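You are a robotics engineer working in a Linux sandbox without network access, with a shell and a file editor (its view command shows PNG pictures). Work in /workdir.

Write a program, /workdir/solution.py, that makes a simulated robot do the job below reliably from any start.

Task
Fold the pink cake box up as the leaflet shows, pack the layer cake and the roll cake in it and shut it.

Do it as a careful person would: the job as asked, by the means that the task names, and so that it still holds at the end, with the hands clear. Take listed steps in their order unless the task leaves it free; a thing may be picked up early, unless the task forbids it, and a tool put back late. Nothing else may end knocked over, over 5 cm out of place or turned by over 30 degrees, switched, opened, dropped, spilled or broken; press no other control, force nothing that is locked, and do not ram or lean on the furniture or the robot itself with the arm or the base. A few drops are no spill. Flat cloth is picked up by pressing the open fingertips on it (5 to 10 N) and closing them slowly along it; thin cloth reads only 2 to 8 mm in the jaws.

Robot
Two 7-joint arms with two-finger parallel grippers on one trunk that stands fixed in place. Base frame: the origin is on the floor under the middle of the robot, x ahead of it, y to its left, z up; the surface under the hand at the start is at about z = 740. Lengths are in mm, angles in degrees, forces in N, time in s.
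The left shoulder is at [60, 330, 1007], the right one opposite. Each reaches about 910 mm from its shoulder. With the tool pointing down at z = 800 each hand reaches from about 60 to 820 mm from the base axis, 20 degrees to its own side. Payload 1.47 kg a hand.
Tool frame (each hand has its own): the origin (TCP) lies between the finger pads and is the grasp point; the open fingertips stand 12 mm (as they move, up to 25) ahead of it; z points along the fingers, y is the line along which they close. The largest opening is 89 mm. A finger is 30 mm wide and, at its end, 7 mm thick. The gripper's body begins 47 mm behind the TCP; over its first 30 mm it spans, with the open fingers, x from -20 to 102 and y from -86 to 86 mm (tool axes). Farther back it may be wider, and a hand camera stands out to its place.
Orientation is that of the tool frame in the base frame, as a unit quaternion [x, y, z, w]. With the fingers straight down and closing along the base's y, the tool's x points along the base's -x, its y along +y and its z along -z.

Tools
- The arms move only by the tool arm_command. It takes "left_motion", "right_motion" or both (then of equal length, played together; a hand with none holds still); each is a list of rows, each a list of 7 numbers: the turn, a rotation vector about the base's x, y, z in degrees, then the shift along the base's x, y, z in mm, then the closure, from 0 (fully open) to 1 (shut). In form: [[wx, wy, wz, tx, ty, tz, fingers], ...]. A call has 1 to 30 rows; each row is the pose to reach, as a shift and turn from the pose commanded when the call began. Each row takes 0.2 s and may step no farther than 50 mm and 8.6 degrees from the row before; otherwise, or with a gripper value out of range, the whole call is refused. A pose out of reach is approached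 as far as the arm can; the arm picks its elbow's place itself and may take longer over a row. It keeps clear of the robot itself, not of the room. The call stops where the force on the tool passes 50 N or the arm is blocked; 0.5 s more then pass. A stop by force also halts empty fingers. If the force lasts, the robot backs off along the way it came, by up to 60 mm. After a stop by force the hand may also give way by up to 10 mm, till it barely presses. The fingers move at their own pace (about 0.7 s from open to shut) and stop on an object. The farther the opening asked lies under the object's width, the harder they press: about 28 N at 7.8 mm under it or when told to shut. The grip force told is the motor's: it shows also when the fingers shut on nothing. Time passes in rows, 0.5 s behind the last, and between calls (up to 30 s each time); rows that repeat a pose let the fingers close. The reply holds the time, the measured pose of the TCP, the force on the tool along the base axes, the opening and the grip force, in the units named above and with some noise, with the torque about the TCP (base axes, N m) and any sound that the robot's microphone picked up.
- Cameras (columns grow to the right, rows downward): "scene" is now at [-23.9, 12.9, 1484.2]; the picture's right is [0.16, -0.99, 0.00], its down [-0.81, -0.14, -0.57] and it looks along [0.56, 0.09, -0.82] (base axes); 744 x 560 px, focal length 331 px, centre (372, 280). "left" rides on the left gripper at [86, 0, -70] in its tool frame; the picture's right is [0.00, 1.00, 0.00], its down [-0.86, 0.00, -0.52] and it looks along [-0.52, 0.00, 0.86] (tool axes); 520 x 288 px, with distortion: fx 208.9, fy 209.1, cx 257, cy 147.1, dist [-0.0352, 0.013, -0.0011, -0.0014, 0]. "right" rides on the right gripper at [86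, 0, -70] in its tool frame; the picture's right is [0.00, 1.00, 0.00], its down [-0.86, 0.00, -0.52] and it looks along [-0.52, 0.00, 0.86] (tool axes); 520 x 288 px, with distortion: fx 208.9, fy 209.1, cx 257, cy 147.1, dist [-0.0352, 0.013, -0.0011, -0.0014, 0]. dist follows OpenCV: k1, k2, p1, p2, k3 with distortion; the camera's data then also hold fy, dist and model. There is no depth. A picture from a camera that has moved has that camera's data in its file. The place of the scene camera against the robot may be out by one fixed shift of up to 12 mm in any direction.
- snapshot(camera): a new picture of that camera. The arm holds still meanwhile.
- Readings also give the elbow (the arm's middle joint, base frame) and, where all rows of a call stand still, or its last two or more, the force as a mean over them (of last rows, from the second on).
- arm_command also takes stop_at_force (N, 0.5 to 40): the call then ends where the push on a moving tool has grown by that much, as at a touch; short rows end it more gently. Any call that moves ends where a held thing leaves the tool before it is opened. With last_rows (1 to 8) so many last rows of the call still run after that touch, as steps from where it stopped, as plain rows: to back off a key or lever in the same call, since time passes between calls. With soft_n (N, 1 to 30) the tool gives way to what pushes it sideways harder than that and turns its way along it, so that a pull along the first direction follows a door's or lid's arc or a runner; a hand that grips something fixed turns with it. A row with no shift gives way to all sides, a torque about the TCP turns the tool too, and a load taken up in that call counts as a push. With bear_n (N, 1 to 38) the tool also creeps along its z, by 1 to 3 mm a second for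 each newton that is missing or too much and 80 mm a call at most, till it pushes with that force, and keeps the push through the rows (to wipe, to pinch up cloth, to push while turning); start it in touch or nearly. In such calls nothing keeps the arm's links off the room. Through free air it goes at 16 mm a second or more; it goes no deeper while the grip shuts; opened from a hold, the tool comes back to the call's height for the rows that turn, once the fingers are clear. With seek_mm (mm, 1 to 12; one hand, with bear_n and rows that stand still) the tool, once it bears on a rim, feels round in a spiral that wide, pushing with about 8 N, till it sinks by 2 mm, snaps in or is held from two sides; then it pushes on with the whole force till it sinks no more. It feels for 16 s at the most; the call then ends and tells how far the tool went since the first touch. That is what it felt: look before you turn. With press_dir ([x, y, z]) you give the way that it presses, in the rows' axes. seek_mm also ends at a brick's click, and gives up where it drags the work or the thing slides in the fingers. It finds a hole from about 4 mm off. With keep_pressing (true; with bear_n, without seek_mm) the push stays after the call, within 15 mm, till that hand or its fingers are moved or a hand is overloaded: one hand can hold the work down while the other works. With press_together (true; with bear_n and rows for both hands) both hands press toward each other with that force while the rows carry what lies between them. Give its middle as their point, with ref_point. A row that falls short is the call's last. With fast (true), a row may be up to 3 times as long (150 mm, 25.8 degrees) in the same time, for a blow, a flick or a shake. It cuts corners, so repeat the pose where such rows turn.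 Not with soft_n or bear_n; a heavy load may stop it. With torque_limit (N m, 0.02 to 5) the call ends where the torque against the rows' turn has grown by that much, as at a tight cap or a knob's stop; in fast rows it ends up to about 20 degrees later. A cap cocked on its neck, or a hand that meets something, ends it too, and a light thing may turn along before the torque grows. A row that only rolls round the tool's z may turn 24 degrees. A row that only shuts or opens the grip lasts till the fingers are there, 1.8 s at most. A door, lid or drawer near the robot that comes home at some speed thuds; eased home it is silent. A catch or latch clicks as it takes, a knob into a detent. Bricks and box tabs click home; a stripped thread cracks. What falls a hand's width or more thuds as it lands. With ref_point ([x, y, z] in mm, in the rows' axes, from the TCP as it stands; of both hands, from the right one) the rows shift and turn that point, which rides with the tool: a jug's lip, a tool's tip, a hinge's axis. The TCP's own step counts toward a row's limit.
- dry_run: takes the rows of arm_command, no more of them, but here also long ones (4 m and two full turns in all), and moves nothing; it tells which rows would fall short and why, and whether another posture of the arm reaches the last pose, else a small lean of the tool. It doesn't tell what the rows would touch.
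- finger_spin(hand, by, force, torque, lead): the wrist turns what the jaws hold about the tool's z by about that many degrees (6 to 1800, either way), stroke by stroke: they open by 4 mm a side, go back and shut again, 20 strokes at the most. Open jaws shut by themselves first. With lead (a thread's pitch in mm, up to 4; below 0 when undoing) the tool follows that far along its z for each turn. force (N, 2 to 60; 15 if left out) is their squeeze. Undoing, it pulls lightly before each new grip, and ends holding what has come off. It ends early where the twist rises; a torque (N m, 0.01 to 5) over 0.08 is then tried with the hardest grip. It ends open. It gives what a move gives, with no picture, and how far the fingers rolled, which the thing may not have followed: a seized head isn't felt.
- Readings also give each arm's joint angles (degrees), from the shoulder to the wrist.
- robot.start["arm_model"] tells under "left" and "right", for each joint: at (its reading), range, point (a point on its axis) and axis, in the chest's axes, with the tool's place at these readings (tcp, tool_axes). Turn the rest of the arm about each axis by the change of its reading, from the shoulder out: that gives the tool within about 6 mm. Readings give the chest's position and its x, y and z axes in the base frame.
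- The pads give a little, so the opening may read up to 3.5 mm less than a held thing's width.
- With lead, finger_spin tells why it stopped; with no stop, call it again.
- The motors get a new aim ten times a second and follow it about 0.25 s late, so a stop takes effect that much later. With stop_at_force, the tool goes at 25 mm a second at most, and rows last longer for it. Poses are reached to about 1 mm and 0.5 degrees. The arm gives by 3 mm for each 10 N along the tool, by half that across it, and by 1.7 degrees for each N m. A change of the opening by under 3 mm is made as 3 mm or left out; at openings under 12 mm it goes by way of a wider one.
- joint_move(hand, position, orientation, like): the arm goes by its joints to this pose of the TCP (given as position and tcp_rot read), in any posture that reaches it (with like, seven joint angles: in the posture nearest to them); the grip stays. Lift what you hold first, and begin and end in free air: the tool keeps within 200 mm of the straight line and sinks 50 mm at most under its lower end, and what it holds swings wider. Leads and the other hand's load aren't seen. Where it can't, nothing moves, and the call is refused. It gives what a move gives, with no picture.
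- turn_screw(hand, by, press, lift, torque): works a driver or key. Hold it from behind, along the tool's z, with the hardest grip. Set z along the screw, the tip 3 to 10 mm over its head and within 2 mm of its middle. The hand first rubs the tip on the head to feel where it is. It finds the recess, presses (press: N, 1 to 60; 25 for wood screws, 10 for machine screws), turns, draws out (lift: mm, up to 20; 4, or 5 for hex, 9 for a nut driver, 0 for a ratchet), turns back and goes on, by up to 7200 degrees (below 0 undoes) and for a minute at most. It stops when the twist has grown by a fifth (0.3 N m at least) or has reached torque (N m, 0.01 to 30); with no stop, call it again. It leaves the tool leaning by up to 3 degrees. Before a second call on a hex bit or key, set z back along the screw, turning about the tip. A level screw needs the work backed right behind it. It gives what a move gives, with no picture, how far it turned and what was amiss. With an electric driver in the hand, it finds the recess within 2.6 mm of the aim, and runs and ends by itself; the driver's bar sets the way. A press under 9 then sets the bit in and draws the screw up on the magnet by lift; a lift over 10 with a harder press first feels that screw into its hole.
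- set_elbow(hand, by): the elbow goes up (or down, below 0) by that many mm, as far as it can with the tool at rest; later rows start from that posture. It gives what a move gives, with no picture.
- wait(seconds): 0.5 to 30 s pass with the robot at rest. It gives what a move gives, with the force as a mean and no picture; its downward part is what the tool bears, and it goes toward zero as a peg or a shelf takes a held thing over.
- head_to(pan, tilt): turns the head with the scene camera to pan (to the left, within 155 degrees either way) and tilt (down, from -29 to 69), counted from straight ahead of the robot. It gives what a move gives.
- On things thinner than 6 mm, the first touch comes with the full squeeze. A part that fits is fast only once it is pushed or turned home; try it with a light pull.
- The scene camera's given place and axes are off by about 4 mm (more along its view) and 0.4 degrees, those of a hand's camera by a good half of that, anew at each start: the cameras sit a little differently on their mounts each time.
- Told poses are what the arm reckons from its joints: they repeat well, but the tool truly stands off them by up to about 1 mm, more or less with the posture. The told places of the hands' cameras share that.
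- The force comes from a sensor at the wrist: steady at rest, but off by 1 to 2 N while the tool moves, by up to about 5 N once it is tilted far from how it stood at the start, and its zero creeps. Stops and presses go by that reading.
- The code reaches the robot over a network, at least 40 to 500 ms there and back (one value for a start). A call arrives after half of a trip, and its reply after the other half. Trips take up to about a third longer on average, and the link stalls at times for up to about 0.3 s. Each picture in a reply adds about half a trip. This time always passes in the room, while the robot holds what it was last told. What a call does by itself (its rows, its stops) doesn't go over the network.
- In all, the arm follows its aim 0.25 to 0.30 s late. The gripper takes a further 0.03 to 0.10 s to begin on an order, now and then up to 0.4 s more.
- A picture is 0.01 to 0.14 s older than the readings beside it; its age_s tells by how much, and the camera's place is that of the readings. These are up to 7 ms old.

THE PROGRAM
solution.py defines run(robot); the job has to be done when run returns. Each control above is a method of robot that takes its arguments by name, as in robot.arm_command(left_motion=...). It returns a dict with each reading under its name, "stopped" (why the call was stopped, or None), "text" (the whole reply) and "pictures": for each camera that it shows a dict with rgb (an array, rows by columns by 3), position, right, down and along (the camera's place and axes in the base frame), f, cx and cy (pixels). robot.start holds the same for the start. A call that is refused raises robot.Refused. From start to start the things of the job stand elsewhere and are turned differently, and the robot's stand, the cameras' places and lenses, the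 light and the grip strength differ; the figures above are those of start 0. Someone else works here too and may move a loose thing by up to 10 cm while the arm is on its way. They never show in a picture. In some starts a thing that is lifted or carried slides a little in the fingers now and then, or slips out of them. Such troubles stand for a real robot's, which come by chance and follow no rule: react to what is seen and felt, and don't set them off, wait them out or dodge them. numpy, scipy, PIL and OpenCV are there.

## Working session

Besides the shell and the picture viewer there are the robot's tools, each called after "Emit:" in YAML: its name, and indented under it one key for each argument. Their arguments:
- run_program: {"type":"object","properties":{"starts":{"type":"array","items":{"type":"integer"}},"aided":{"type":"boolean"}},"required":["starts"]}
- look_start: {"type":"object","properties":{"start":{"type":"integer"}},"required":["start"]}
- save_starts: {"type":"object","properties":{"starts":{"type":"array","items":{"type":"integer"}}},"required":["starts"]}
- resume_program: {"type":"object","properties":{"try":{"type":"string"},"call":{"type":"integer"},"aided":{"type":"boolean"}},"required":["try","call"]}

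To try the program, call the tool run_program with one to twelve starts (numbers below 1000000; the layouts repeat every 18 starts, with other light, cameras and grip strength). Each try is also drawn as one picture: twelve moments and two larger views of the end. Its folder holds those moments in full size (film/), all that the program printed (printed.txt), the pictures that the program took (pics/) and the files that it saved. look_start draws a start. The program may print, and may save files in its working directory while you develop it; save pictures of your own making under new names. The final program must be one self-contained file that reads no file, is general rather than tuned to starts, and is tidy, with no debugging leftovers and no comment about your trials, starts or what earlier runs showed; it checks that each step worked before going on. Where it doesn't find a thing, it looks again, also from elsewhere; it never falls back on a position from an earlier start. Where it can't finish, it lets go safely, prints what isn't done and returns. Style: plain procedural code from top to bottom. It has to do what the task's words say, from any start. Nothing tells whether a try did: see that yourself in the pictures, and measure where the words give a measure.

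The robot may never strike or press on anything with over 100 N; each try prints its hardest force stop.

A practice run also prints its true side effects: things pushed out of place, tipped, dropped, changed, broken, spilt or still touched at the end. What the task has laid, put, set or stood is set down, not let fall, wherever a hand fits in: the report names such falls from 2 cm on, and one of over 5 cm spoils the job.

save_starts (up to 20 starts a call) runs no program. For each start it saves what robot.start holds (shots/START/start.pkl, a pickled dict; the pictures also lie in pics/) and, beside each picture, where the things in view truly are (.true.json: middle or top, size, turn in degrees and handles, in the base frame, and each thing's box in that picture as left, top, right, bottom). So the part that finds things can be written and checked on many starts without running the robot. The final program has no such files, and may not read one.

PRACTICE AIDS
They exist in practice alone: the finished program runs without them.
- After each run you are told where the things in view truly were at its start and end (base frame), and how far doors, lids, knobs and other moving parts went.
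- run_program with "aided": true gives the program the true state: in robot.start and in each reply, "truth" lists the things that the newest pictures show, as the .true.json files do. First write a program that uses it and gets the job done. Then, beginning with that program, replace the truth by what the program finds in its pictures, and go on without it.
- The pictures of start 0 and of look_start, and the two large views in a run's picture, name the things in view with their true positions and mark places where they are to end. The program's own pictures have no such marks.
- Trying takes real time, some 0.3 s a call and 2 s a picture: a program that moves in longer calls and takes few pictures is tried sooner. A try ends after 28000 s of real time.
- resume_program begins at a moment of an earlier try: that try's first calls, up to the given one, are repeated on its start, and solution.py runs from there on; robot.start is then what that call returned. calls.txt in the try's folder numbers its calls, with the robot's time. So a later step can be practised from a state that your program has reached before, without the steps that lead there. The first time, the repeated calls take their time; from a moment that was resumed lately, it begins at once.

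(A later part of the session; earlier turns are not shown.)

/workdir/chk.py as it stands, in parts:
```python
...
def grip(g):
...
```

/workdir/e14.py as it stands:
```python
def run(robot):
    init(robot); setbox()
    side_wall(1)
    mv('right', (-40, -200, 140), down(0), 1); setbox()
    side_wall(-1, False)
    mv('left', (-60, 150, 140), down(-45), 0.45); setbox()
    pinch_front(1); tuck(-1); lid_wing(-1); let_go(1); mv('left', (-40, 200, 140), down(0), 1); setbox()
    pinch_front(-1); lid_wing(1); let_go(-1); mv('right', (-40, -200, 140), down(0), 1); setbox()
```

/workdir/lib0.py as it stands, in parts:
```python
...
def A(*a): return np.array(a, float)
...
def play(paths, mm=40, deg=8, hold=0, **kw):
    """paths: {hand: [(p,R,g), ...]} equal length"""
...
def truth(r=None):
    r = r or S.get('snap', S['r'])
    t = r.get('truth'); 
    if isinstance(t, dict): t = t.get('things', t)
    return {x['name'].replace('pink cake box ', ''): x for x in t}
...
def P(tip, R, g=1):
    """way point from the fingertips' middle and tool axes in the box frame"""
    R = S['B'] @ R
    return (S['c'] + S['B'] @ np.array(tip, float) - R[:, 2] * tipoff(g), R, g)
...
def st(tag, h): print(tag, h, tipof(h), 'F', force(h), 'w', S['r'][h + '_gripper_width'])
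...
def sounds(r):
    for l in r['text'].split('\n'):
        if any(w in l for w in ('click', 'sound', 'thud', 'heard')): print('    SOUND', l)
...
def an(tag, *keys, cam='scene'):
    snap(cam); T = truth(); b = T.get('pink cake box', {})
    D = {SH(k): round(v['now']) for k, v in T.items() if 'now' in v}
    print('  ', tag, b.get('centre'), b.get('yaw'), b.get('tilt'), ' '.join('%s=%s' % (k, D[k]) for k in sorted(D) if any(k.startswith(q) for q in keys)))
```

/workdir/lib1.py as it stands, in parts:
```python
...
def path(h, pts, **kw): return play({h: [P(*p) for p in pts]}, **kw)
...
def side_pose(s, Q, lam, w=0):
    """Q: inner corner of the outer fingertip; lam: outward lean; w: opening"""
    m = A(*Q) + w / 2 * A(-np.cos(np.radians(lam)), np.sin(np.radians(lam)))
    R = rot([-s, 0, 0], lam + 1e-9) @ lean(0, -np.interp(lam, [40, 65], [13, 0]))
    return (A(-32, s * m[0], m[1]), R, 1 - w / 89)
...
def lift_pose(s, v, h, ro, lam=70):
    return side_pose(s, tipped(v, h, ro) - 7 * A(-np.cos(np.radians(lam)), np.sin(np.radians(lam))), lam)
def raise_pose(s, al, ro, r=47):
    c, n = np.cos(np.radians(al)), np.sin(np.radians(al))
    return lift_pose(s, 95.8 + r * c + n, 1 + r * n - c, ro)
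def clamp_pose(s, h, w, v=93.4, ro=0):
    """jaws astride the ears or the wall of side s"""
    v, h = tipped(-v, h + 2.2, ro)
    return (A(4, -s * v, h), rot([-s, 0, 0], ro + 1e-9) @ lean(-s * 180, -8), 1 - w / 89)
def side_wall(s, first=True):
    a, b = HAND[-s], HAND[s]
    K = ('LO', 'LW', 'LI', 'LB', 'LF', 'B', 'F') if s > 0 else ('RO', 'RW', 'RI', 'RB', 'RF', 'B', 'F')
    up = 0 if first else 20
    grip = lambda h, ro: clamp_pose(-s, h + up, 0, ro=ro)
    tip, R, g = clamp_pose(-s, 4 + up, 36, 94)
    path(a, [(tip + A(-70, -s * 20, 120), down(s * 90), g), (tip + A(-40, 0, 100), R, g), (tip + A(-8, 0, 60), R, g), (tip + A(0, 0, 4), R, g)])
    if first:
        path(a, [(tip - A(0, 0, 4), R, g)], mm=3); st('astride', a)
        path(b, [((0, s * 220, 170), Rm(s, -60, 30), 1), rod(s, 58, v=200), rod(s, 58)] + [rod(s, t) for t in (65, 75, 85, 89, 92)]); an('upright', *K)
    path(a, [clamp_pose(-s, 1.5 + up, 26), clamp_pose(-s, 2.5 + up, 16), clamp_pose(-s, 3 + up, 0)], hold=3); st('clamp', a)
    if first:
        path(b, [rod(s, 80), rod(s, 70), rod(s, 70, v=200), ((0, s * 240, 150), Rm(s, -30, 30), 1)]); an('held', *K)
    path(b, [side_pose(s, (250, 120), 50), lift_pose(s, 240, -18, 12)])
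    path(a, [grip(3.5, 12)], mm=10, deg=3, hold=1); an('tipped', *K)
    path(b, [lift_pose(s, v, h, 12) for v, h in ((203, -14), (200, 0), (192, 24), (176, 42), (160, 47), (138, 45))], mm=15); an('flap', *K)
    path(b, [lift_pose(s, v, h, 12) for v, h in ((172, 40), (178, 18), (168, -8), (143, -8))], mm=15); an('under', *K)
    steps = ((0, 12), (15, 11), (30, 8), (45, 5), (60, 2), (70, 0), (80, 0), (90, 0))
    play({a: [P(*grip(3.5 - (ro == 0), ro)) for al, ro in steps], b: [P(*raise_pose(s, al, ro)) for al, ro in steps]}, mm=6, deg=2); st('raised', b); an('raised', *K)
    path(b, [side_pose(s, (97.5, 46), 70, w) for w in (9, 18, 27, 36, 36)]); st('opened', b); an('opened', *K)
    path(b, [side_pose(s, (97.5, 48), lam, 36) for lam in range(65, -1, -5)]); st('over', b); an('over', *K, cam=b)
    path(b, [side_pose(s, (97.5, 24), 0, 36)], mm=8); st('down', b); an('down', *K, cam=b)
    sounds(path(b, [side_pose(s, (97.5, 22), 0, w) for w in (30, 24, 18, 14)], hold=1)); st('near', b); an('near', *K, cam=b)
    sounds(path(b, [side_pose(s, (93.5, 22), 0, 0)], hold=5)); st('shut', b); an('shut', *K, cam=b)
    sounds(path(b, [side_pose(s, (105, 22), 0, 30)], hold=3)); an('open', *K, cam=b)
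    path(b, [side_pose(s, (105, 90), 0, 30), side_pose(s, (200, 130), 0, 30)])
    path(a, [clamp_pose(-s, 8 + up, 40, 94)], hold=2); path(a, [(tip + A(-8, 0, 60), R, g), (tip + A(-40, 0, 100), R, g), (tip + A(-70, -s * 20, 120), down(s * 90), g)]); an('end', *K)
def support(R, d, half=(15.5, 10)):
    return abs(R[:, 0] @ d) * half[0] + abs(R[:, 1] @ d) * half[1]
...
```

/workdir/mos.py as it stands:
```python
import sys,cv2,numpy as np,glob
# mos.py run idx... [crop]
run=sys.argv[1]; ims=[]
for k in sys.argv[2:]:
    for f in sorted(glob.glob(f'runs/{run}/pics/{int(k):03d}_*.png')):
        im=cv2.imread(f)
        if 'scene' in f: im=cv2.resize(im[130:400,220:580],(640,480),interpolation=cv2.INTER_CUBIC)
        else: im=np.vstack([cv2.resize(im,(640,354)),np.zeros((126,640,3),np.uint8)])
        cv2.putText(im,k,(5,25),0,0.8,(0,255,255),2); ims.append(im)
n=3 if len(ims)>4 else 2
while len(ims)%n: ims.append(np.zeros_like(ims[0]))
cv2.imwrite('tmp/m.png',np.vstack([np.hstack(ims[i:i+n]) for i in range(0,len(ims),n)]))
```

Emit:
resume_program:
  try: "runs/033_start1"
  call: 101
  aided: true

```text
start 1: the program ran to its end; ended at 440 s after 96 calls; force stops 1, the hardest at 51 N; side effects: cake box on the floor; picture: runs/034_start1/film.png
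truly, at the start (base frame, mm): pink cake box middle [550.0, -13.0, 741.0], turned -92.0 degrees; layer cake middle [731.0, 365.0, 769.0], turned -19.0 degrees; pink cake box inside top [554.0, -13.0, 742.0], turned -92.0 degrees; roll cake middle [679.0, -310.0, 769.0], turned -159.0 degrees
truly, at the end (base frame, mm): pink cake box middle [54.0, 533.0, 1.0], turned 94.0 degrees; pink cake box inside top [50.0, 532.0, 2.0], turned 94.0 degrees; black work board middle [731.0, 365.0, 746.0], turned -19.0 degrees
truly, parts that move: pink cake box right inner wall turns from 90 (shut) to 0 (open) degrees: 0.1 at the start, 0.1 to 14.7 on the way, 1.4 at the end; pink cake box right wall top turns from 90 (shut) to 0 (open) degrees: -0.1 at the start, -0.1 to 100.2 on the way, 57 at the end; pink cake box right outer wall turns from 90 (shut) to 0 (open) degrees: -0 at the start, -0 to 90.7 on the way, 47.3 at the end; pink cake box right front ear turns from 90 (shut) to 0 (open) degrees: 0 at the start, 0 to 167.6 on the way, 90.8 at the end; pink cake box right back ear turns from 90 (shut) to 0 (open) degrees: -1.1 at the start, -1.1 to 165.5 on the way, 91.8 at the end; pink cake box left lid wing turns from 90 (shut) to 0 (open) degrees: 0.1 at the start, -1.5 to 0.1 on the way, -0.8 at the end; pink cake box right lid wing turns from 90 (shut) to 0 (open) degrees: 0.1 at the start, 0.1 to 13.9 on the way, 1.4 at the end; pink cake box back wall turns from 90 (shut) to 0 (open) degrees: 80.7 at the start, 62.2 to 91.3 on the way, 78.1 at the end
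0.0 0 F_wall=87 LI_wall=99 LO_wall=90 LW_top=81
clamp left [ 3.7 93.5 24.3] F [ 0.5 -0.3  0.8] w 6.4
   tipped [473.0, 3.0, 760.0] -90.0 11 B_wall=91 F_wall=87 RB_ear=90 RF_ear=90 RI_wall=0 RO_wall=0 RW_top=1
   flap [473.0, 4.0, 762.0] -90.0 12 B_wall=91 F_wall=87 RB_ear=90 RF_ear=90 RI_wall=3 RO_wall=44 RW_top=4
   under [473.0, 7.0, 757.0] -90.0 9 B_wall=91 F_wall=87 RB_ear=90 RF_ear=90 RI_wall=15 RO_wall=11 RW_top=15
raised right [-31.5 -99.1  41.1] F [0.6 0.3 0.3] w 0.0
   raised [473.0, 1.0, 741.0] -90.0 0 B_wall=91 F_wall=87 RB_ear=90 RF_ear=90 RI_wall=1 RO_wall=87 RW_top=1
opened right [-31.6 -91.7  62.2] F [ 0.4 -0.9 -0.1] w 36.5
   opened [473.0, 1.0, 743.0] -90.0 1 B_wall=91 F_wall=87 RB_ear=95 RF_ear=93 RI_wall=4 RO_wall=91 RW_top=7
over right [-31.4 -79.6  48.7] F [ 0.6 -2.4  2.7] w 37.6
   over [471.0, 2.0, 741.0] -91.0 0 B_wall=91 F_wall=87 RF_ear=96 RI_wall=10 RO_wall=91 RW_top=68
down right [-29.  -79.8  29.4] F [ 2.9 -4.3 10. ] w 41.6
   down [471.0, 2.0, 741.0] -91.0 0 B_wall=91 F_wall=87 RF_ear=97 RI_wall=8 RO_wall=91 RW_top=97
near right [-29.8 -87.2  26.3] F [2.8 1.1 7.7] w 33.6
   near [471.0, 1.0, 741.0] -91.0 0 B_wall=91 F_wall=87 RF_ear=92 RI_wall=6 RO_wall=88 RW_top=100
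shut right [-29.9 -88.7  26.8] F [2.2 3.6 7.2] w 33.6
   shut [471.0, 0.0, 741.0] -91.0 0 B_wall=91 F_wall=87 RF_ear=91 RI_wall=6 RO_wall=88 RW_top=100
   stopped: stopped in row 3 (right hand): the held thing left the tool; the commanded pose is now the measured one
   open [471.0, 0.0, 741.0] -91.0 0 B_wall=91 F_wall=87 RF_ear=91 RI_wall=6 RO_wall=89 RW_top=100
   end [471.0, 0.0, 741.0] -91.0 0 RB_ear=92 RF_ear=91 RI_wall=2 RO_wall=50 RW_top=57
pinch left [-64.5  34.4  30.4] F [ 0.1 -0.2  0.2] w 1.9
tuck right [ 63.8 -66.3 208. ] F [0.2 2.3 0.4] w 1.9
tuck right [ 37.6 -65.8 179.2] F [-0.1  4.2  4.6] w 1.9
   tuck [471.0, -1.0, 741.0] -91.0 0 B_wall=86 RL_wing=0 T_flap=98 lid=6
   tuck [471.0, -1.0, 741.0] -92.0 0 B_wall=84 RL_wing=0 lid=1
wing right [ 61.5 -78.3 108. ] F [ 19.5 -20.3   7.6] w 0.0
   wing [465.0, 15.0, 747.0] -93.0 6 RL_wing=14 lid=20
   stopped: stopped in row 3 (right hand): the force on the tool passed its limit at 51 N (the readings are from after the stop); the commanded pose is now the measured one
   wing [456.0, 28.0, 744.0] -97.0 3 B_wall=83 RL_wing=12 lid=16
pinch right [-68.  -33.4  29.6] F [0.2 0.3 0. ] w 0.0
wing left [ 46.9  58.6 102.3] F [-0.  -0.3  0.5] w 0.0
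   wing [54.0, 533.0, 1.0] 94.0 0 
   wing [54.0, 533.0, 1.0] 94.0 0
```

```bash
cd /workdir && head -16 runs/034_start1/printed.txt | cut -c1-170; ls runs/034_start1/pics | grep png | tr '\n' ' '; python3 mos.py 034_start1 $(ls runs/034_start1/pics | grep 'left.png' | cut -c1-3 | head -2) $(ls runs/034_start1/pics | grep 'right.png' | cut -c1-3 | head -2)
```

```text
astride right [  4.5 -93.4   4.1] F [-1.5 -1.1  5.2] w 36.0
   upright [472.0, 0.0, 741.0] -90.0 0 B_wall=91 F_wall=87 LB_ear=97 LF_ear=97
clamp right [  4.2 -92.6   4.8] F [0.5 0.1 0.3] w 1.9
   held [472.0, 0.0, 741.0] -90.0 0 B_wall=91 F_wall=87 LB_ear=97 LF_ear=97 LI_wall=0
   tipped [472.0, -2.0, 761.0] -90.0 12 B_wall=91 F_wall=87 LF_ear=97 LI_wall=0 LO_wall=0 LW_top=0
   flap [472.0, -3.0, 761.0] -89.0 12 B_wall=91 F_wall=87 LB_ear=97 LF_ear=97 LI_wall=3 LO_wall=44 LW_top=4
   under [472.0, -8.0, 757.0] -90.0 10 B_wall=91 F_wall=87 LB_ear=97 LF_ear=97 LI_wall=11 LO_wall=14 LW_top=11
raised left [-31.   99.7  41.2] F [0.2 1.  0.6] w 0.0
   raised [472.0, -1.0, 741.0] -89.0 0 B_wall=91 F_wall=87 LB_ear=97 LF_ear=97 LI_wall=1 LO_wall=85 LW_top=1
opened left [-31.6  92.   62.4] F [ 0.3  1.9 -0.1] w 36.8
   opened [472.0, -2.0, 742.0] -89.0 1 B_wall=91 LB_ear=97 LF_ear=97 LI_wall=6 LO_wall=91 LW_top=8
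over left [-30.9  79.1  50. ] F [ 0.  -0.5  4.3] w 37.6
   over [470.0, -1.0, 741.0] -89.0 0 B_wall=91 F_wall=87 LF_ear=96 LI_wall=17 LO_wall=90 LW_top=94
down left [-31.6  79.4  23.9] F [ 0.1 -0.7  2. ] w 36.8
   down [471.0, 0.0, 741.0] -89.0 0 B_wall=91 F_wall=87 LF_ear=92 LI_wall=44 LO_wall=90 LW_top=102
near left [-31.3  90.   22.7] F [-1.3 -1.4  5.4] w 16.0
130_scene.png 131_scene.png 135_scene.png 138_scene.png 141_scene.png 143_scene.png 145_scene.png 147_scene.png 149_scene.png 151_left.png 153_left.png 155_left.png 157_left.png 159_left.png 164_scene.png 166_scene.png 171_scene.png 173_scene.png 175_scene.png 177_scene.png 179_scene.png 181_right.png 183_right.png 185_right.png 187_right.png 189_right.png 193_scene.png 195_scene.png 201_scene.png 205_scene.png 209_scene.png 211_scene.png 215_scene.png 222_scene.png 224_scene.png 228_scene.png 
```

View /workdir/tmp/m.png

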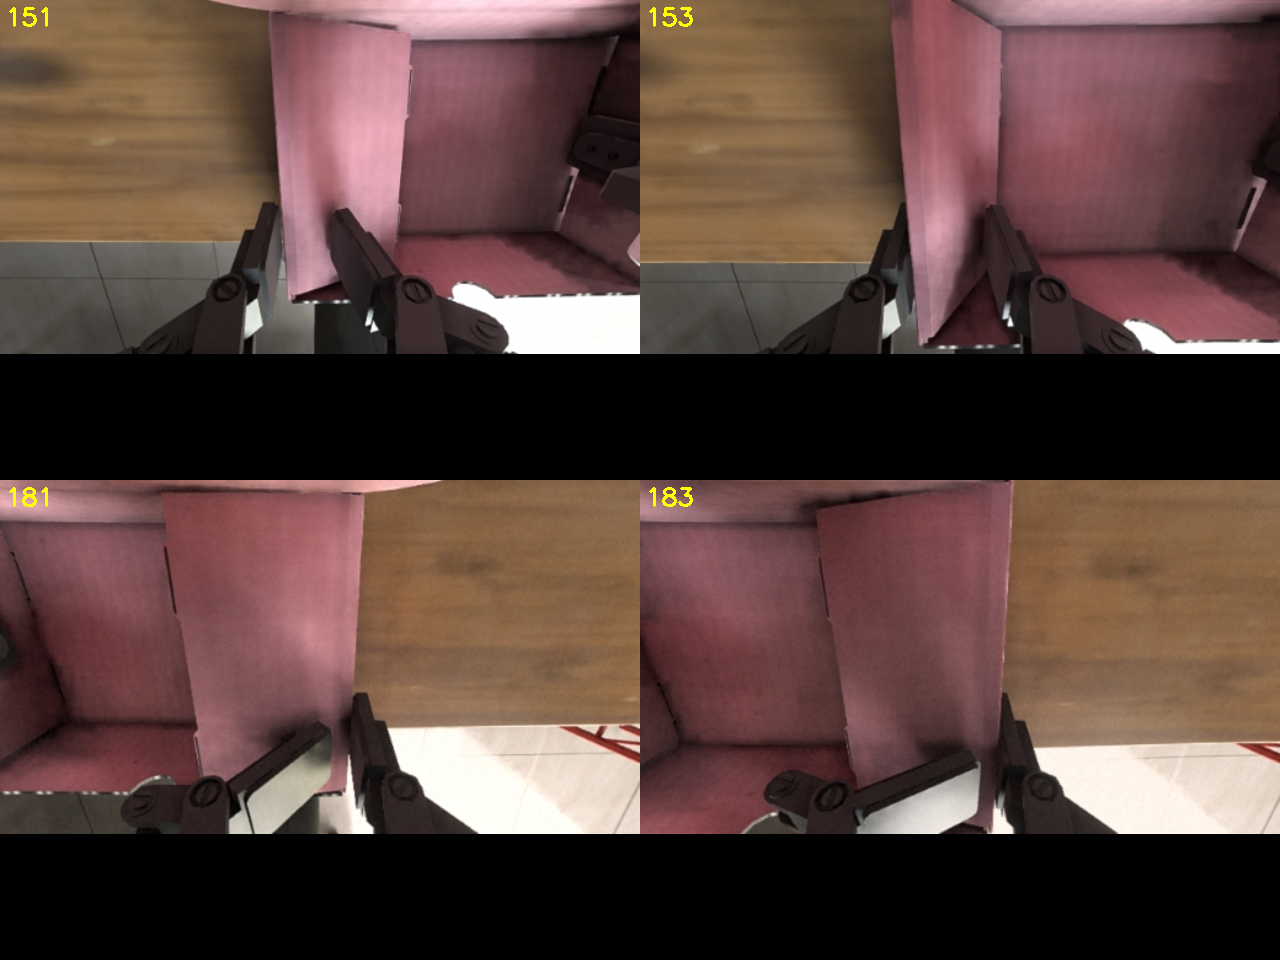

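```bash
cd /workdir
python3 - <<'E'
s=open('lib1.py').read()
a=s.index("    path(b, [lift_pose(s, v, h, 12) for v, h in ((203"); b=s.index("    sounds(path(b, [side_pose(s, (93.5, 22), 0, 0)]")
s=s[:a]+'''    path(b, [lift_pose(s, v, h, 12) for v, h in ((203, -14), (200, 0), (192, 24), (176, 42), (155, 48))], mm=15); an('flap', *K)
    steps = ((45, 9, 62), (55, 5, 52), (65, 2, 48), (72, 0, 47), (80, 0, 47), (90, 0, 47))
    play({a: [P(*grip(3.5 - (ro == 0), ro)) for al, ro, r in steps], b: [P(*raise_pose(s, al, ro, r)) for al, ro, r in steps]}, mm=6, deg=2); st('raised', b); an('raised', *K)
    path(b, [side_pose(s, (98, 46), 80, w) for w in (0, 14, 28, 42, 57, 57)]); st('opened', b); an('opened', *K)
    path(b, [roll_pose(s, t) for t in range(15, 111, 5)]); st('over', b); an('over', *K, cam=b)
    sounds(path(b, [roll_pose(s, t) for t in range(115, 166, 5)])); st('near', b); an('near', *K, cam=b)
'''+s[b:]
s=s.replace("def clamp_pose(","""def roll_pose(s, t):
    r = np.interp(t, [10, 165], [47, 36]); th = np.radians(t)
    T = A(np.interp(t, [0, 90, 180], [96.8, 93, 90]) - r * np.sin(th), np.interp(t, [0, 90, 180], [59, 60, 59]) + r * np.cos(th))
    O = A(97.5, min(46, T[1])); d = T - O
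    return side_pose(s, O, np.degrees(np.arctan2(d[1], -d[0])), np.linalg.norm(d))
def clamp_pose(""")
s=s.replace("def side_wall(s, first=True):","def side_wall(s, first=True):\n    ok = lambda: abs(truth()[('left' if s > 0 else 'right') + ' outer wall']['now'] - 90) < 4")
s=s.replace("an('end', *K)","an('end', *K)\n    assert ok()")
open('lib1.py','w').write(s)
E
cat lib0.py model.py lib1.py e14.py > solution.py
```

```text
(no output)
```

Emit:
resume_program:
  try: "runs/033_start1"
  call: 101
  aided: true

```text
start 1: the program crashed; ended at 309 s after 29 calls; force stops 0; side effects: none; picture: runs/035_start1/film.png
truly, at the start (base frame, mm): pink cake box middle [550.0, -13.0, 741.0], turned -92.0 degrees; layer cake middle [731.0, 365.0, 769.0], turned -19.0 degrees; pink cake box inside top [554.0, -13.0, 742.0], turned -92.0 degrees; roll cake middle [679.0, -310.0, 769.0], turned -159.0 degrees
truly, at the end (base frame, mm): pink cake box middle [473.0, 1.0, 741.0], turned -90.0 degrees; pink cake box inside top [477.0, 1.0, 742.0], turned -90.0 degrees; roll cake middle [679.0, -310.0, 769.0], turned -159.0 degrees; pink cake box left inner wall middle [473.0, 110.0, 806.0], turned to 73.3 degrees (shut 90.0, open 0.0); pink cake box left wall top middle [473.0, 134.0, 789.0], turned to 24.6 degrees (shut 90.0, open 0.0); pink cake box right front ear middle [436.0, -92.0, 770.0], turned to 90.0 degrees (shut 90.0, open 0.0); pink cake box left lid wing middle [557.0, 110.0, 862.0], turned to -1.5 degrees (shut 90.0, open 0.0); pink cake box right lid wing middle [556.0, -108.0, 862.0], turned to 0.1 degrees (shut 90.0, open 0.0); pink cake box left outer wall middle [473.0, 115.0, 764.0], turned to 51.2 degrees (shut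 90.0, open 0.0); pink cake box left front ear middle [437.0, 95.0, 770.0], turned to 90.0 degrees (shut 90.0, open 0.0); pink cake box right back ear middle [512.0, -92.0, 773.0], turned to 90.1 degrees (shut 90.0, open 0.0); pink cake box right outer wall middle [473.0, -124.0, 741.0], turned to 0.0 degrees (shut 90.0, open 0.0); pink cake box front wall middle [408.0, 1.0, 770.0], turned to 86.9 degrees (shut 90.0, open 0.0); pink cake box right wall top middle [472.0, -155.0, 741.0], turned to 0.7 degrees (shut 90.0, open 0.0); pink cake box right inner wall middle [472.0, -186.0, 742.0], turned to 0.3 degrees (shut 90.0, open 0.0); pink cake box lid middle [556.0, 1.0, 860.0], turned to -0.6 degrees (shut 90.0, open 0.0)
truly, parts that move: pink cake box front wall turns from 90 (shut) to 0 (open) degrees: 87.1 at the start, 86.7 to 87.1 on the way, 86.9 at the end; pink cake box right front ear turns from 90 (shut) to 0 (open) degrees: 99.3 at the start, 89.9 to 99.3 on the way, 90 at the end; pink cake box left inner wall turns from 90 (shut) to 0 (open) degrees: 0.1 at the start, 0.1 to 136.9 on the way, 73.3 at the end; pink cake box right back ear turns from 90 (shut) to 0 (open) degrees: 98.3 at the start, 89.8 to 98.3 on the way, 90.1 at the end; pink cake box left front ear turns from 90 (shut) to 0 (open) degrees: 97 at the start, 89.9 to 97 on the way, 90 at the end; pink cake box left wall top turns from 90 (shut) to 0 (open) degrees: -0.1 at the start, -0.1 to 52.1 on the way, 24.6 at the end; pink cake box right outer wall turns from 90 (shut) to 0 (open) degrees: 0 at the start, 0 to 11.1 on the way, 0 at the end; pink cake box back wall turns from 90 (shut) to 0 (open) degrees: 64.9 at the start, 64.9 to 91.6 on the way, 81 at the end
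astride right [  4.6 -93.4   4.1] F [-1.  -1.   4.7] w 36.0
   upright [472.0, 0.0, 741.0] -90.0 0 B_wall=92 F_wall=87 LB_ear=97
clamp right [  4.4 -92.7   4.8] F [0.4 0.  0.1] w 1.9
   held [472.0, 0.0, 741.0] -90.0 0 B_wall=91 F_wall=87 LB_ear=97 LI_wall=0
   tipped [472.0, -3.0, 761.0] -90.0 12 B_wall=92 F_wall=87 LI_wall=0 LO_wall=0 LW_top=0
   flap [472.0, -3.0, 762.0] -90.0 12 B_wall=91 LB_ear=97 LF_ear=97 LI_wall=5 LO_wall=36 LW_top=5
raised left [-31.9  99.7  41.2] F [0.3 1.3 0.8] w 0.0
   raised [471.0, -1.0, 741.0] -89.0 0 B_wall=92 F_wall=87 LB_ear=97 LF_ear=97 LI_wall=1 LO_wall=85 LW_top=1
opened left [-32.2  93.3  73.5] F [0.  0.1 0.7] w 56.8
   opened [472.0, -1.0, 741.0] -89.0 0 B_wall=92 LB_ear=97 LF_ear=97 LI_wall=5 LO_wall=90 LW_top=4
over left [-32.5  75.9  45.7] F [ 0.1 -0.4  1.4] w 42.9
   over [471.0, 0.0, 741.0] -89.0 0 B_wall=92 F_wall=87 LB_ear=97 LF_ear=97 LI_wall=92 LO_wall=90 LW_top=27
near left [-31.9  88.7  25.1] F [ 0.3 -2.4  2.8] w 16.0
   near [472.0, 0.0, 741.0] -90.0 0 B_wall=92 F_wall=87 LB_ear=90 LF_ear=90 LI_wall=137 LO_wall=90 LW_top=27
shut left [-31.6  93.8  21.5] F [1.  0.  0.7] w 6.1
   shut [472.0, 1.0, 741.0] -90.0 0 B_wall=92 F_wall=87 LB_ear=90 LF_ear=90 LI_wall=127 LO_wall=90 LW_top=52
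   open [473.0, 1.0, 741.0] -90.0 0 B_wall=92 F_wall=87 LB_ear=90 LF_ear=90 LI_wall=118 LO_wall=89 LW_top=39
   end [473.0, 1.0, 741.0] -90.0 0 F_wall=87 LF_ear=90 LI_wall=73 LO_wall=51 LW_top=25
Traceback (most recent call last):
  File "solution.py", line 365, in run
    side_wall(1)
    ~~~~~~~~~^^^
  File "solution.py", line 331, in side_wall
    assert ok()
           ~~^^
AssertionError
```

```bash
cd /workdir && python3 - <<'E'
s=open('lib1.py').read()
s=s.replace("    path(b, [side_pose(s, (98, 46), 80, w) for w","    path(b, [side_pose(s, Q, 70) for Q in ((100, 73), (93, 74), (86, 74))], mm=6, hold=2); st('crease', b); an('crease', *K)\n    path(b, [side_pose(s, Q, 70) for Q in ((100, 73), (100, 46))], mm=12)\n    path(b, [side_pose(s, (98, 46), 80, w) for w")
open('lib1.py','w').write(s)
E
cat lib0.py model.py lib1.py e14.py > solution.py
```

```text
(no output)
```

Emit:
resume_program:
  try: "runs/033_start1"
  call: 101
  aided: true

```text
start 1: the program crashed; ended at 364 s after 60 calls; force stops 0; side effects: none; picture: runs/036_start1/film.png
truly, at the start (base frame, mm): pink cake box middle [550.0, -13.0, 741.0], turned -92.0 degrees; layer cake middle [731.0, 365.0, 769.0], turned -19.0 degrees; pink cake box inside top [554.0, -13.0, 742.0], turned -92.0 degrees; roll cake middle [679.0, -310.0, 769.0], turned -159.0 degrees
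truly, at the end (base frame, mm): pink cake box middle [472.0, 1.0, 741.0], turned -90.0 degrees; layer cake middle [731.0, 365.0, 769.0], turned -19.0 degrees; pink cake box inside top [476.0, 1.0, 742.0], turned -90.0 degrees; pink cake box right wall top middle [472.0, -130.0, 789.0], turned to 56.0 degrees (shut 90.0, open 0.0); pink cake box right inner wall middle [472.0, -105.0, 806.0], turned to 41.8 degrees (shut 90.0, open 0.0); pink cake box right lid wing middle [534.0, -109.0, 864.0], turned to 0.1 degrees (shut 90.0, open 0.0); pink cake box left wall top middle [473.0, 95.0, 799.0], turned to 79.4 degrees (shut 90.0, open 0.0); pink cake box left lid wing middle [536.0, 110.0, 864.0], turned to -1.4 degrees (shut 90.0, open 0.0); pink cake box left front ear middle [436.0, 95.0, 770.0], turned to 89.6 degrees (shut 90.0, open 0.0); pink cake box right outer wall middle [472.0, -113.0, 764.0], turned to 51.5 degrees (shut 90.0, open 0.0); pink cake box right front ear middle [435.0, -93.0, 770.0], turned to 89.5 degrees (shut 90.0, open 0.0); pink cake box left inner wall middle [473.0, 92.0, 771.0], turned to 99.8 degrees (shut 90.0, open 0.0); pink cake box left outer wall middle [473.0, 97.0, 770.0], turned to 89.6 degrees (shut 90.0, open 0.0); pink cake box tuck flap middle [534.0, 0.0, 950.0], turned to 1.2 degrees (shut 90.0, open 0.0); pink cake box lid middle [535.0, 0.0, 861.0], turned to 0.1 degrees (shut 90.0, open 0.0); pink cake box front wall middle [407.0, 1.0, 770.0], turned to 87.3 degrees (shut 90.0, open 0.0)
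truly, parts that move: pink cake box front wall turns from 90 (shut) to 0 (open) degrees: 87.1 at the start, 86.6 to 87.6 on the way, 87.3 at the end; pink cake box right front ear turns from 90 (shut) to 0 (open) degrees: 99.3 at the start, 89.5 to 99.8 on the way, 89.5 at the end; pink cake box left inner wall turns from 90 (shut) to 0 (open) degrees: 0.1 at the start, 0.1 to 106.2 on the way, 99.8 at the end; pink cake box right back ear turns from 90 (shut) to 0 (open) degrees: 98.3 at the start, 89.6 to 108.3 on the way, 98.3 at the end; pink cake box left front ear turns from 90 (shut) to 0 (open) degrees: 97 at the start, 89.6 to 97 on the way, 89.6 at the end; pink cake box left wall top turns from 90 (shut) to 0 (open) degrees: -0.1 at the start, -0.1 to 99 on the way, 79.4 at the end; pink cake box right outer wall turns from 90 (shut) to 0 (open) degrees: 0 at the start, 0 to 90.9 on the way, 51.5 at the end; pink cake box back wall turns from 90 (shut) to 0 (open) degrees: 64.9 at the start, 64.9 to 91.3 on the way, 90.2 at the end
6.6] F [ 0.1 -0.1  2.9] w 42.4
   over [471.0, -1.0, 741.0] -89.0 0 B_wall=91 F_wall=87 LB_ear=97 LF_ear=96 LI_wall=26 LO_wall=90 LW_top=88
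near left [-31.5  88.3  25.1] F [ 1.  -2.   1.9] w 16.8
   near [471.0, 0.0, 741.0] -90.0 0 B_wall=91 F_wall=87 LB_ear=90 LF_ear=90 LI_wall=66 LO_wall=89 LW_top=98
shut left [-31.3  94.4  23.6] F [-0.6  0.7  6.2] w 6.4
   shut [472.0, 1.0, 741.0] -90.0 0 B_wall=91 F_wall=87 LB_ear=90 LF_ear=90 LI_wall=106 LO_wall=90 LW_top=74
   open [473.0, 0.0, 741.0] -90.0 0 B_wall=91 F_wall=87 LB_ear=90 LF_ear=90 LI_wall=104 LO_wall=90 LW_top=75
   end [473.0, 0.0, 741.0] -90.0 0 F_wall=87 LI_wall=101 LO_wall=90 LW_top=78
clamp left [ 4.  93.2 25.3] F [ 0.6 -0.3  1.1] w 6.4
   tipped [472.0, 3.0, 760.0] -90.0 11 B_wall=91 F_wall=87 RB_ear=90 RF_ear=90 RI_wall=0 RO_wall=0 RW_top=1
   flap [472.0, 3.0, 761.0] -90.0 12 B_wall=91 F_wall=87 RB_ear=90 RF_ear=90 RI_wall=5 RO_wall=36 RW_top=5
raised right [-31.2 -99.   41.2] F [0.4 0.6 0.4] w 0.0
   raised [472.0, 1.0, 741.0] -90.0 0 B_wall=91 F_wall=87 RB_ear=90 RF_ear=90 RI_wall=1 RO_wall=88 RW_top=1
crease right [-30.9 -87.9  73.2] F [-0.1 -3.7  0.9] w 0.0
   crease [473.0, 2.0, 742.0] -90.0 1 B_wall=91 F_wall=87 RB_ear=108 RF_ear=100 RI_wall=7 RO_wall=91 RW_top=14
opened right [-31.6 -92.8  74. ] F [0.5 1.1 0.2] w 56.8
   opened [472.0, 1.0, 741.0] -90.0 0 B_wall=91 F_wall=87 RB_ear=98 RF_ear=99 RI_wall=4 RO_wall=91 RW_top=5
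over right [-31.9 -75.7  46.2] F [0.3 0.1 1.6] w 42.9
   over [472.0, 1.0, 741.0] -90.0 0 B_wall=91 F_wall=87 RF_ear=97 RI_wall=27 RO_wall=90 RW_top=88
near right [-31.6 -87.4  25.8] F [-0.2  1.4  4.4] w 17.6
   near [472.0, 0.0, 741.0] -90.0 0 B_wall=91 F_wall=88 RF_ear=92 RI_wall=59 RO_wall=90 RW_top=103
shut right [-30.7 -90.   26.6] F [-1.9  1.8  9.9] w 14.1
   shut [472.0, 0.0, 741.0] -90.0 0 B_wall=91 F_wall=88 RF_ear=90 RI_wall=80 RO_wall=89 RW_top=89
   open [472.0, 1.0, 741.0] -90.0 0 B_wall=91 F_wall=88 RF_ear=90 RI_wall=74 RO_wall=89 RW_top=85
   end [472.0, 1.0, 741.0] -90.0 0 F_wall=87 RF_ear=90 RI_wall=42 RO_wall=52 RW_top=56
Traceback (most recent call last):
  File "solution.py", line 369, in run
    side_wall(-1, False)
    ~~~~~~~~~^^^^^^^^^^^
  File "solution.py", line 333, in side_wall
    assert ok()
           ~~^^
AssertionError
```

```bash
cd /workdir && python3 - <<'E'
s=open('lib1.py').read()
s=s.replace("r = np.interp(t, [10, 165], [47, 36])","r = np.interp(t, [10, 120, 135, 155], [47, 39, 39, 48])")
s=s.replace("for t in range(115, 166, 5)","for t in range(115, 161, 5)")
s=s.replace("    sounds(path(b, [side_pose(s, (93.5, 22), 0, 0)], hold=5)); st('shut', b); an('shut', *K, cam=b)\n    sounds(path(b, [side_pose(s, (105, 22), 0, 30)], hold=3))",
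"""    for k in range(3):
        r = path(b, [side_pose(s, (93.5, 12), 0, 0)], hold=5); st('shut', b); an('shut', *K, cam=b); print([l for l in r['text'].split('\\n') if not l.startswith(('left_', 'right_', 'chest', 'head', 'time'))], [q for q in r if not q.startswith(('left_', 'right_'))])
        if r[b + '_gripper_width'] < 8: break
        path(b, [side_pose(s, (98, 10), 0, 22)], hold=3)
    sounds(path(b, [side_pose(s, (105, 16), 0, 30)], hold=3))""")
s=s.replace("((100, 73), (93, 74), (86, 74))","((100, 73), (93, 74), (83, 74))")
open('lib1.py','w').write(s)
E
cat lib0.py model.py lib1.py e14.py > solution.py
```

```text
(no output)
```

Emit:
resume_program:
  try: "runs/033_start1"
  call: 101
  aided: true

```text
start 1: the program ran to its end; ended at 446 s after 94 calls; force stops 0; side effects: none; picture: runs/037_start1/film.png
truly, at the start (base frame, mm): pink cake box middle [550.0, -13.0, 741.0], turned -92.0 degrees; layer cake middle [731.0, 365.0, 769.0], turned -19.0 degrees; pink cake box inside top [554.0, -13.0, 742.0], turned -92.0 degrees; roll cake middle [679.0, -310.0, 769.0], turned -159.0 degrees
truly, at the end (base frame, mm): pink cake box middle [474.0, 1.0, 741.0], turned -90.0 degrees; layer cake middle [731.0, 365.0, 769.0], turned -19.0 degrees; pink cake box inside top [478.0, 1.0, 742.0], turned -90.0 degrees; pink cake box left lid wing middle [529.0, 89.0, 866.0], turned to 86.8 degrees (shut 90.0, open 0.0); pink cake box right lid wing middle [529.0, -88.0, 866.0], turned to 86.8 degrees (shut 90.0, open 0.0); pink cake box left wall top middle [474.0, 95.0, 799.0], turned to 83.7 degrees (shut 90.0, open 0.0); pink cake box right wall top middle [473.0, -93.0, 799.0], turned to 82.2 degrees (shut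 90.0, open 0.0); pink cake box left front ear middle [439.0, 95.0, 769.0], turned to 89.6 degrees (shut 90.0, open 0.0); pink cake box left outer wall middle [474.0, 97.0, 770.0], turned to 89.6 degrees (shut 90.0, open 0.0); pink cake box right front ear middle [438.0, -93.0, 769.0], turned to 89.6 degrees (shut 90.0, open 0.0); pink cake box right outer wall middle [473.0, -95.0, 770.0], turned to 89.6 degrees (shut 90.0, open 0.0); pink cake box left inner wall middle [474.0, 92.0, 771.0], turned to 95.5 degrees (shut 90.0, open 0.0); pink cake box right inner wall middle [473.0, -90.0, 771.0], turned to 97.1 degrees (shut 90.0, open 0.0); pink cake box tuck flap middle [540.0, 1.0, 942.0], turned to 49.2 degrees (shut 90.0, open 0.0); pink cake box lid middle [550.0, 1.0, 861.0], turned to -1.2 degrees (shut 90.0, open 0.0); pink cake box front wall middle [410.0, 1.0, 770.0], turned to 89.8 degrees (shut 90.0, open 0.0)
truly, parts that move: pink cake box front wall turns from 90 (shut) to 0 (open) degrees: 87.1 at the start, 86.6 to 90 on the way, 89.8 at the end; pink cake box right front ear turns from 90 (shut) to 0 (open) degrees: 99.3 at the start, 89.6 to 102 on the way, 89.6 at the end; pink cake box left inner wall turns from 90 (shut) to 0 (open) degrees: 0.1 at the start, 0.1 to 105.4 on the way, 95.5 at the end; pink cake box right back ear turns from 90 (shut) to 0 (open) degrees: 98.3 at the start, 90 to 113.1 on the way, 98.3 at the end; pink cake box left front ear turns from 90 (shut) to 0 (open) degrees: 97 at the start, 89.6 to 97.4 on the way, 89.6 at the end; pink cake box left wall top turns from 90 (shut) to 0 (open) degrees: -0.1 at the start, -0.1 to 102.6 on the way, 83.7 at the end; pink cake box right outer wall turns from 90 (shut) to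 0 (open) degrees: 0 at the start, 0 to 91 on the way, 89.6 at the end; pink cake box back wall turns from 90 (shut) to 0 (open) degrees: 64.9 at the start, 64.9 to 91.6 on the way, 84.3 at the end
97 LO_wall=90 LW_top=82
   end [473.0, 0.0, 741.0] -90.0 0 F_wall=87 LI_wall=97 LO_wall=90 LW_top=83
clamp left [ 4.4 93.1 24.6] F [ 0.5 -0.5  0.5] w 6.4
   tipped [473.0, 3.0, 760.0] -90.0 12 B_wall=91 F_wall=87 RB_ear=90 RF_ear=90 RI_wall=0 RO_wall=0 RW_top=1
   flap [473.0, 3.0, 762.0] -90.0 13 B_wall=91 F_wall=87 RB_ear=90 RF_ear=90 RI_wall=5 RO_wall=35 RW_top=5
raised right [-31.6 -98.9  41. ] F [0.4 0.7 0.7] w 0.0
   raised [473.0, 1.0, 741.0] -90.0 0 B_wall=91 F_wall=87 RB_ear=90 RF_ear=90 RI_wall=1 RO_wall=88 RW_top=1
crease right [-30.5 -86.2  73.3] F [ 0.  -5.3  0.7] w 0.0
   crease [473.0, 4.0, 742.0] -90.0 1 B_wall=91 F_wall=87 RB_ear=113 RF_ear=102 RI_wall=7 RO_wall=91 RW_top=16
opened right [-31.9 -92.7  73.5] F [0.4 1.2 0.2] w 56.8
   opened [473.0, 1.0, 741.0] -90.0 0 B_wall=91 F_wall=87 RB_ear=98 RF_ear=99 RI_wall=4 RO_wall=91 RW_top=6
over right [-31.7 -76.1  45.9] F [1.  0.2 1.5] w 41.6
   over [473.0, 0.0, 741.0] -90.0 0 B_wall=91 F_wall=87 RF_ear=96 RI_wall=27 RO_wall=89 RW_top=89
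near right [-31.5 -85.1  13.5] F [0.3 0.8 0.3] w 23.2
   near [473.0, 0.0, 741.0] -90.0 0 B_wall=91 F_wall=88 RF_ear=92 RI_wall=58 RO_wall=90 RW_top=103
shut right [-30.5 -92.5  14.4] F [ 0.5 -0.1  5.2] w 6.4
   shut [474.0, 1.0, 741.0] -90.0 0 B_wall=91 F_wall=88 RF_ear=90 RI_wall=106 RO_wall=90 RW_top=74
["right joints allow a turn about the tool's z of: [190.0, -260.0]"] ['stopped', 'text', 'time_s', "right joints allow a turn about the tool's z of", 'chest position', 'chest axes', 'head pan, tilt', 'truth', 'pictures']
   open [473.0, 0.0, 741.0] -90.0 0 B_wall=91 F_wall=88 RF_ear=90 RI_wall=99 RO_wall=90 RW_top=80
   end [473.0, 0.0, 741.0] -90.0 0 F_wall=88 RF_ear=90 RI_wall=98 RO_wall=90 RW_top=81
pinch left [-63.7  35.1  30.8] F [ 0.2 -0.3  0.2] w 1.9
tuck right [ 63.9 -65.6 209.7] F [0.4 1.9 0.3] w 1.9
tuck right [ 37.7 -65.3 179.1] F [0.1 3.2 3.9] w 1.9
   tuck [474.0, 0.0, 741.0] -90.0 0 B_wall=87 RL_wing=0 T_flap=98 lid=5
   tuck [473.0, 0.0, 741.0] -91.0 0 B_wall=87 RL_wing=0 T_flap=50 lid=1
wing right [ 47.  -58.7 101.7] F [0.  0.3 0.4] w 0.0
   wing [474.0, 1.0, 741.0] -90.0 0 B_wall=84 RL_wing=146 T_flap=49 lid=-4
   wing [473.0, 0.0, 741.0] -90.0 0 B_wall=84 RL_wing=87 T_flap=49 lid=-2
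pinch right [-62.6 -34.4  30.1] F [ 0.3  0.1 -0.1] w 1.9
wing left [ 47.   58.7 101.8] F [-0.8  0.4  0.7] w 0.0
   wing [474.0, 0.0, 741.0] -91.0 0 B_wall=84 LL_wing=146 T_flap=49 lid=-4
   wing [474.0, 1.0, 741.0] -90.0 0 B_wall=84 LL_wing=87 T_flap=49 lid=-2
```

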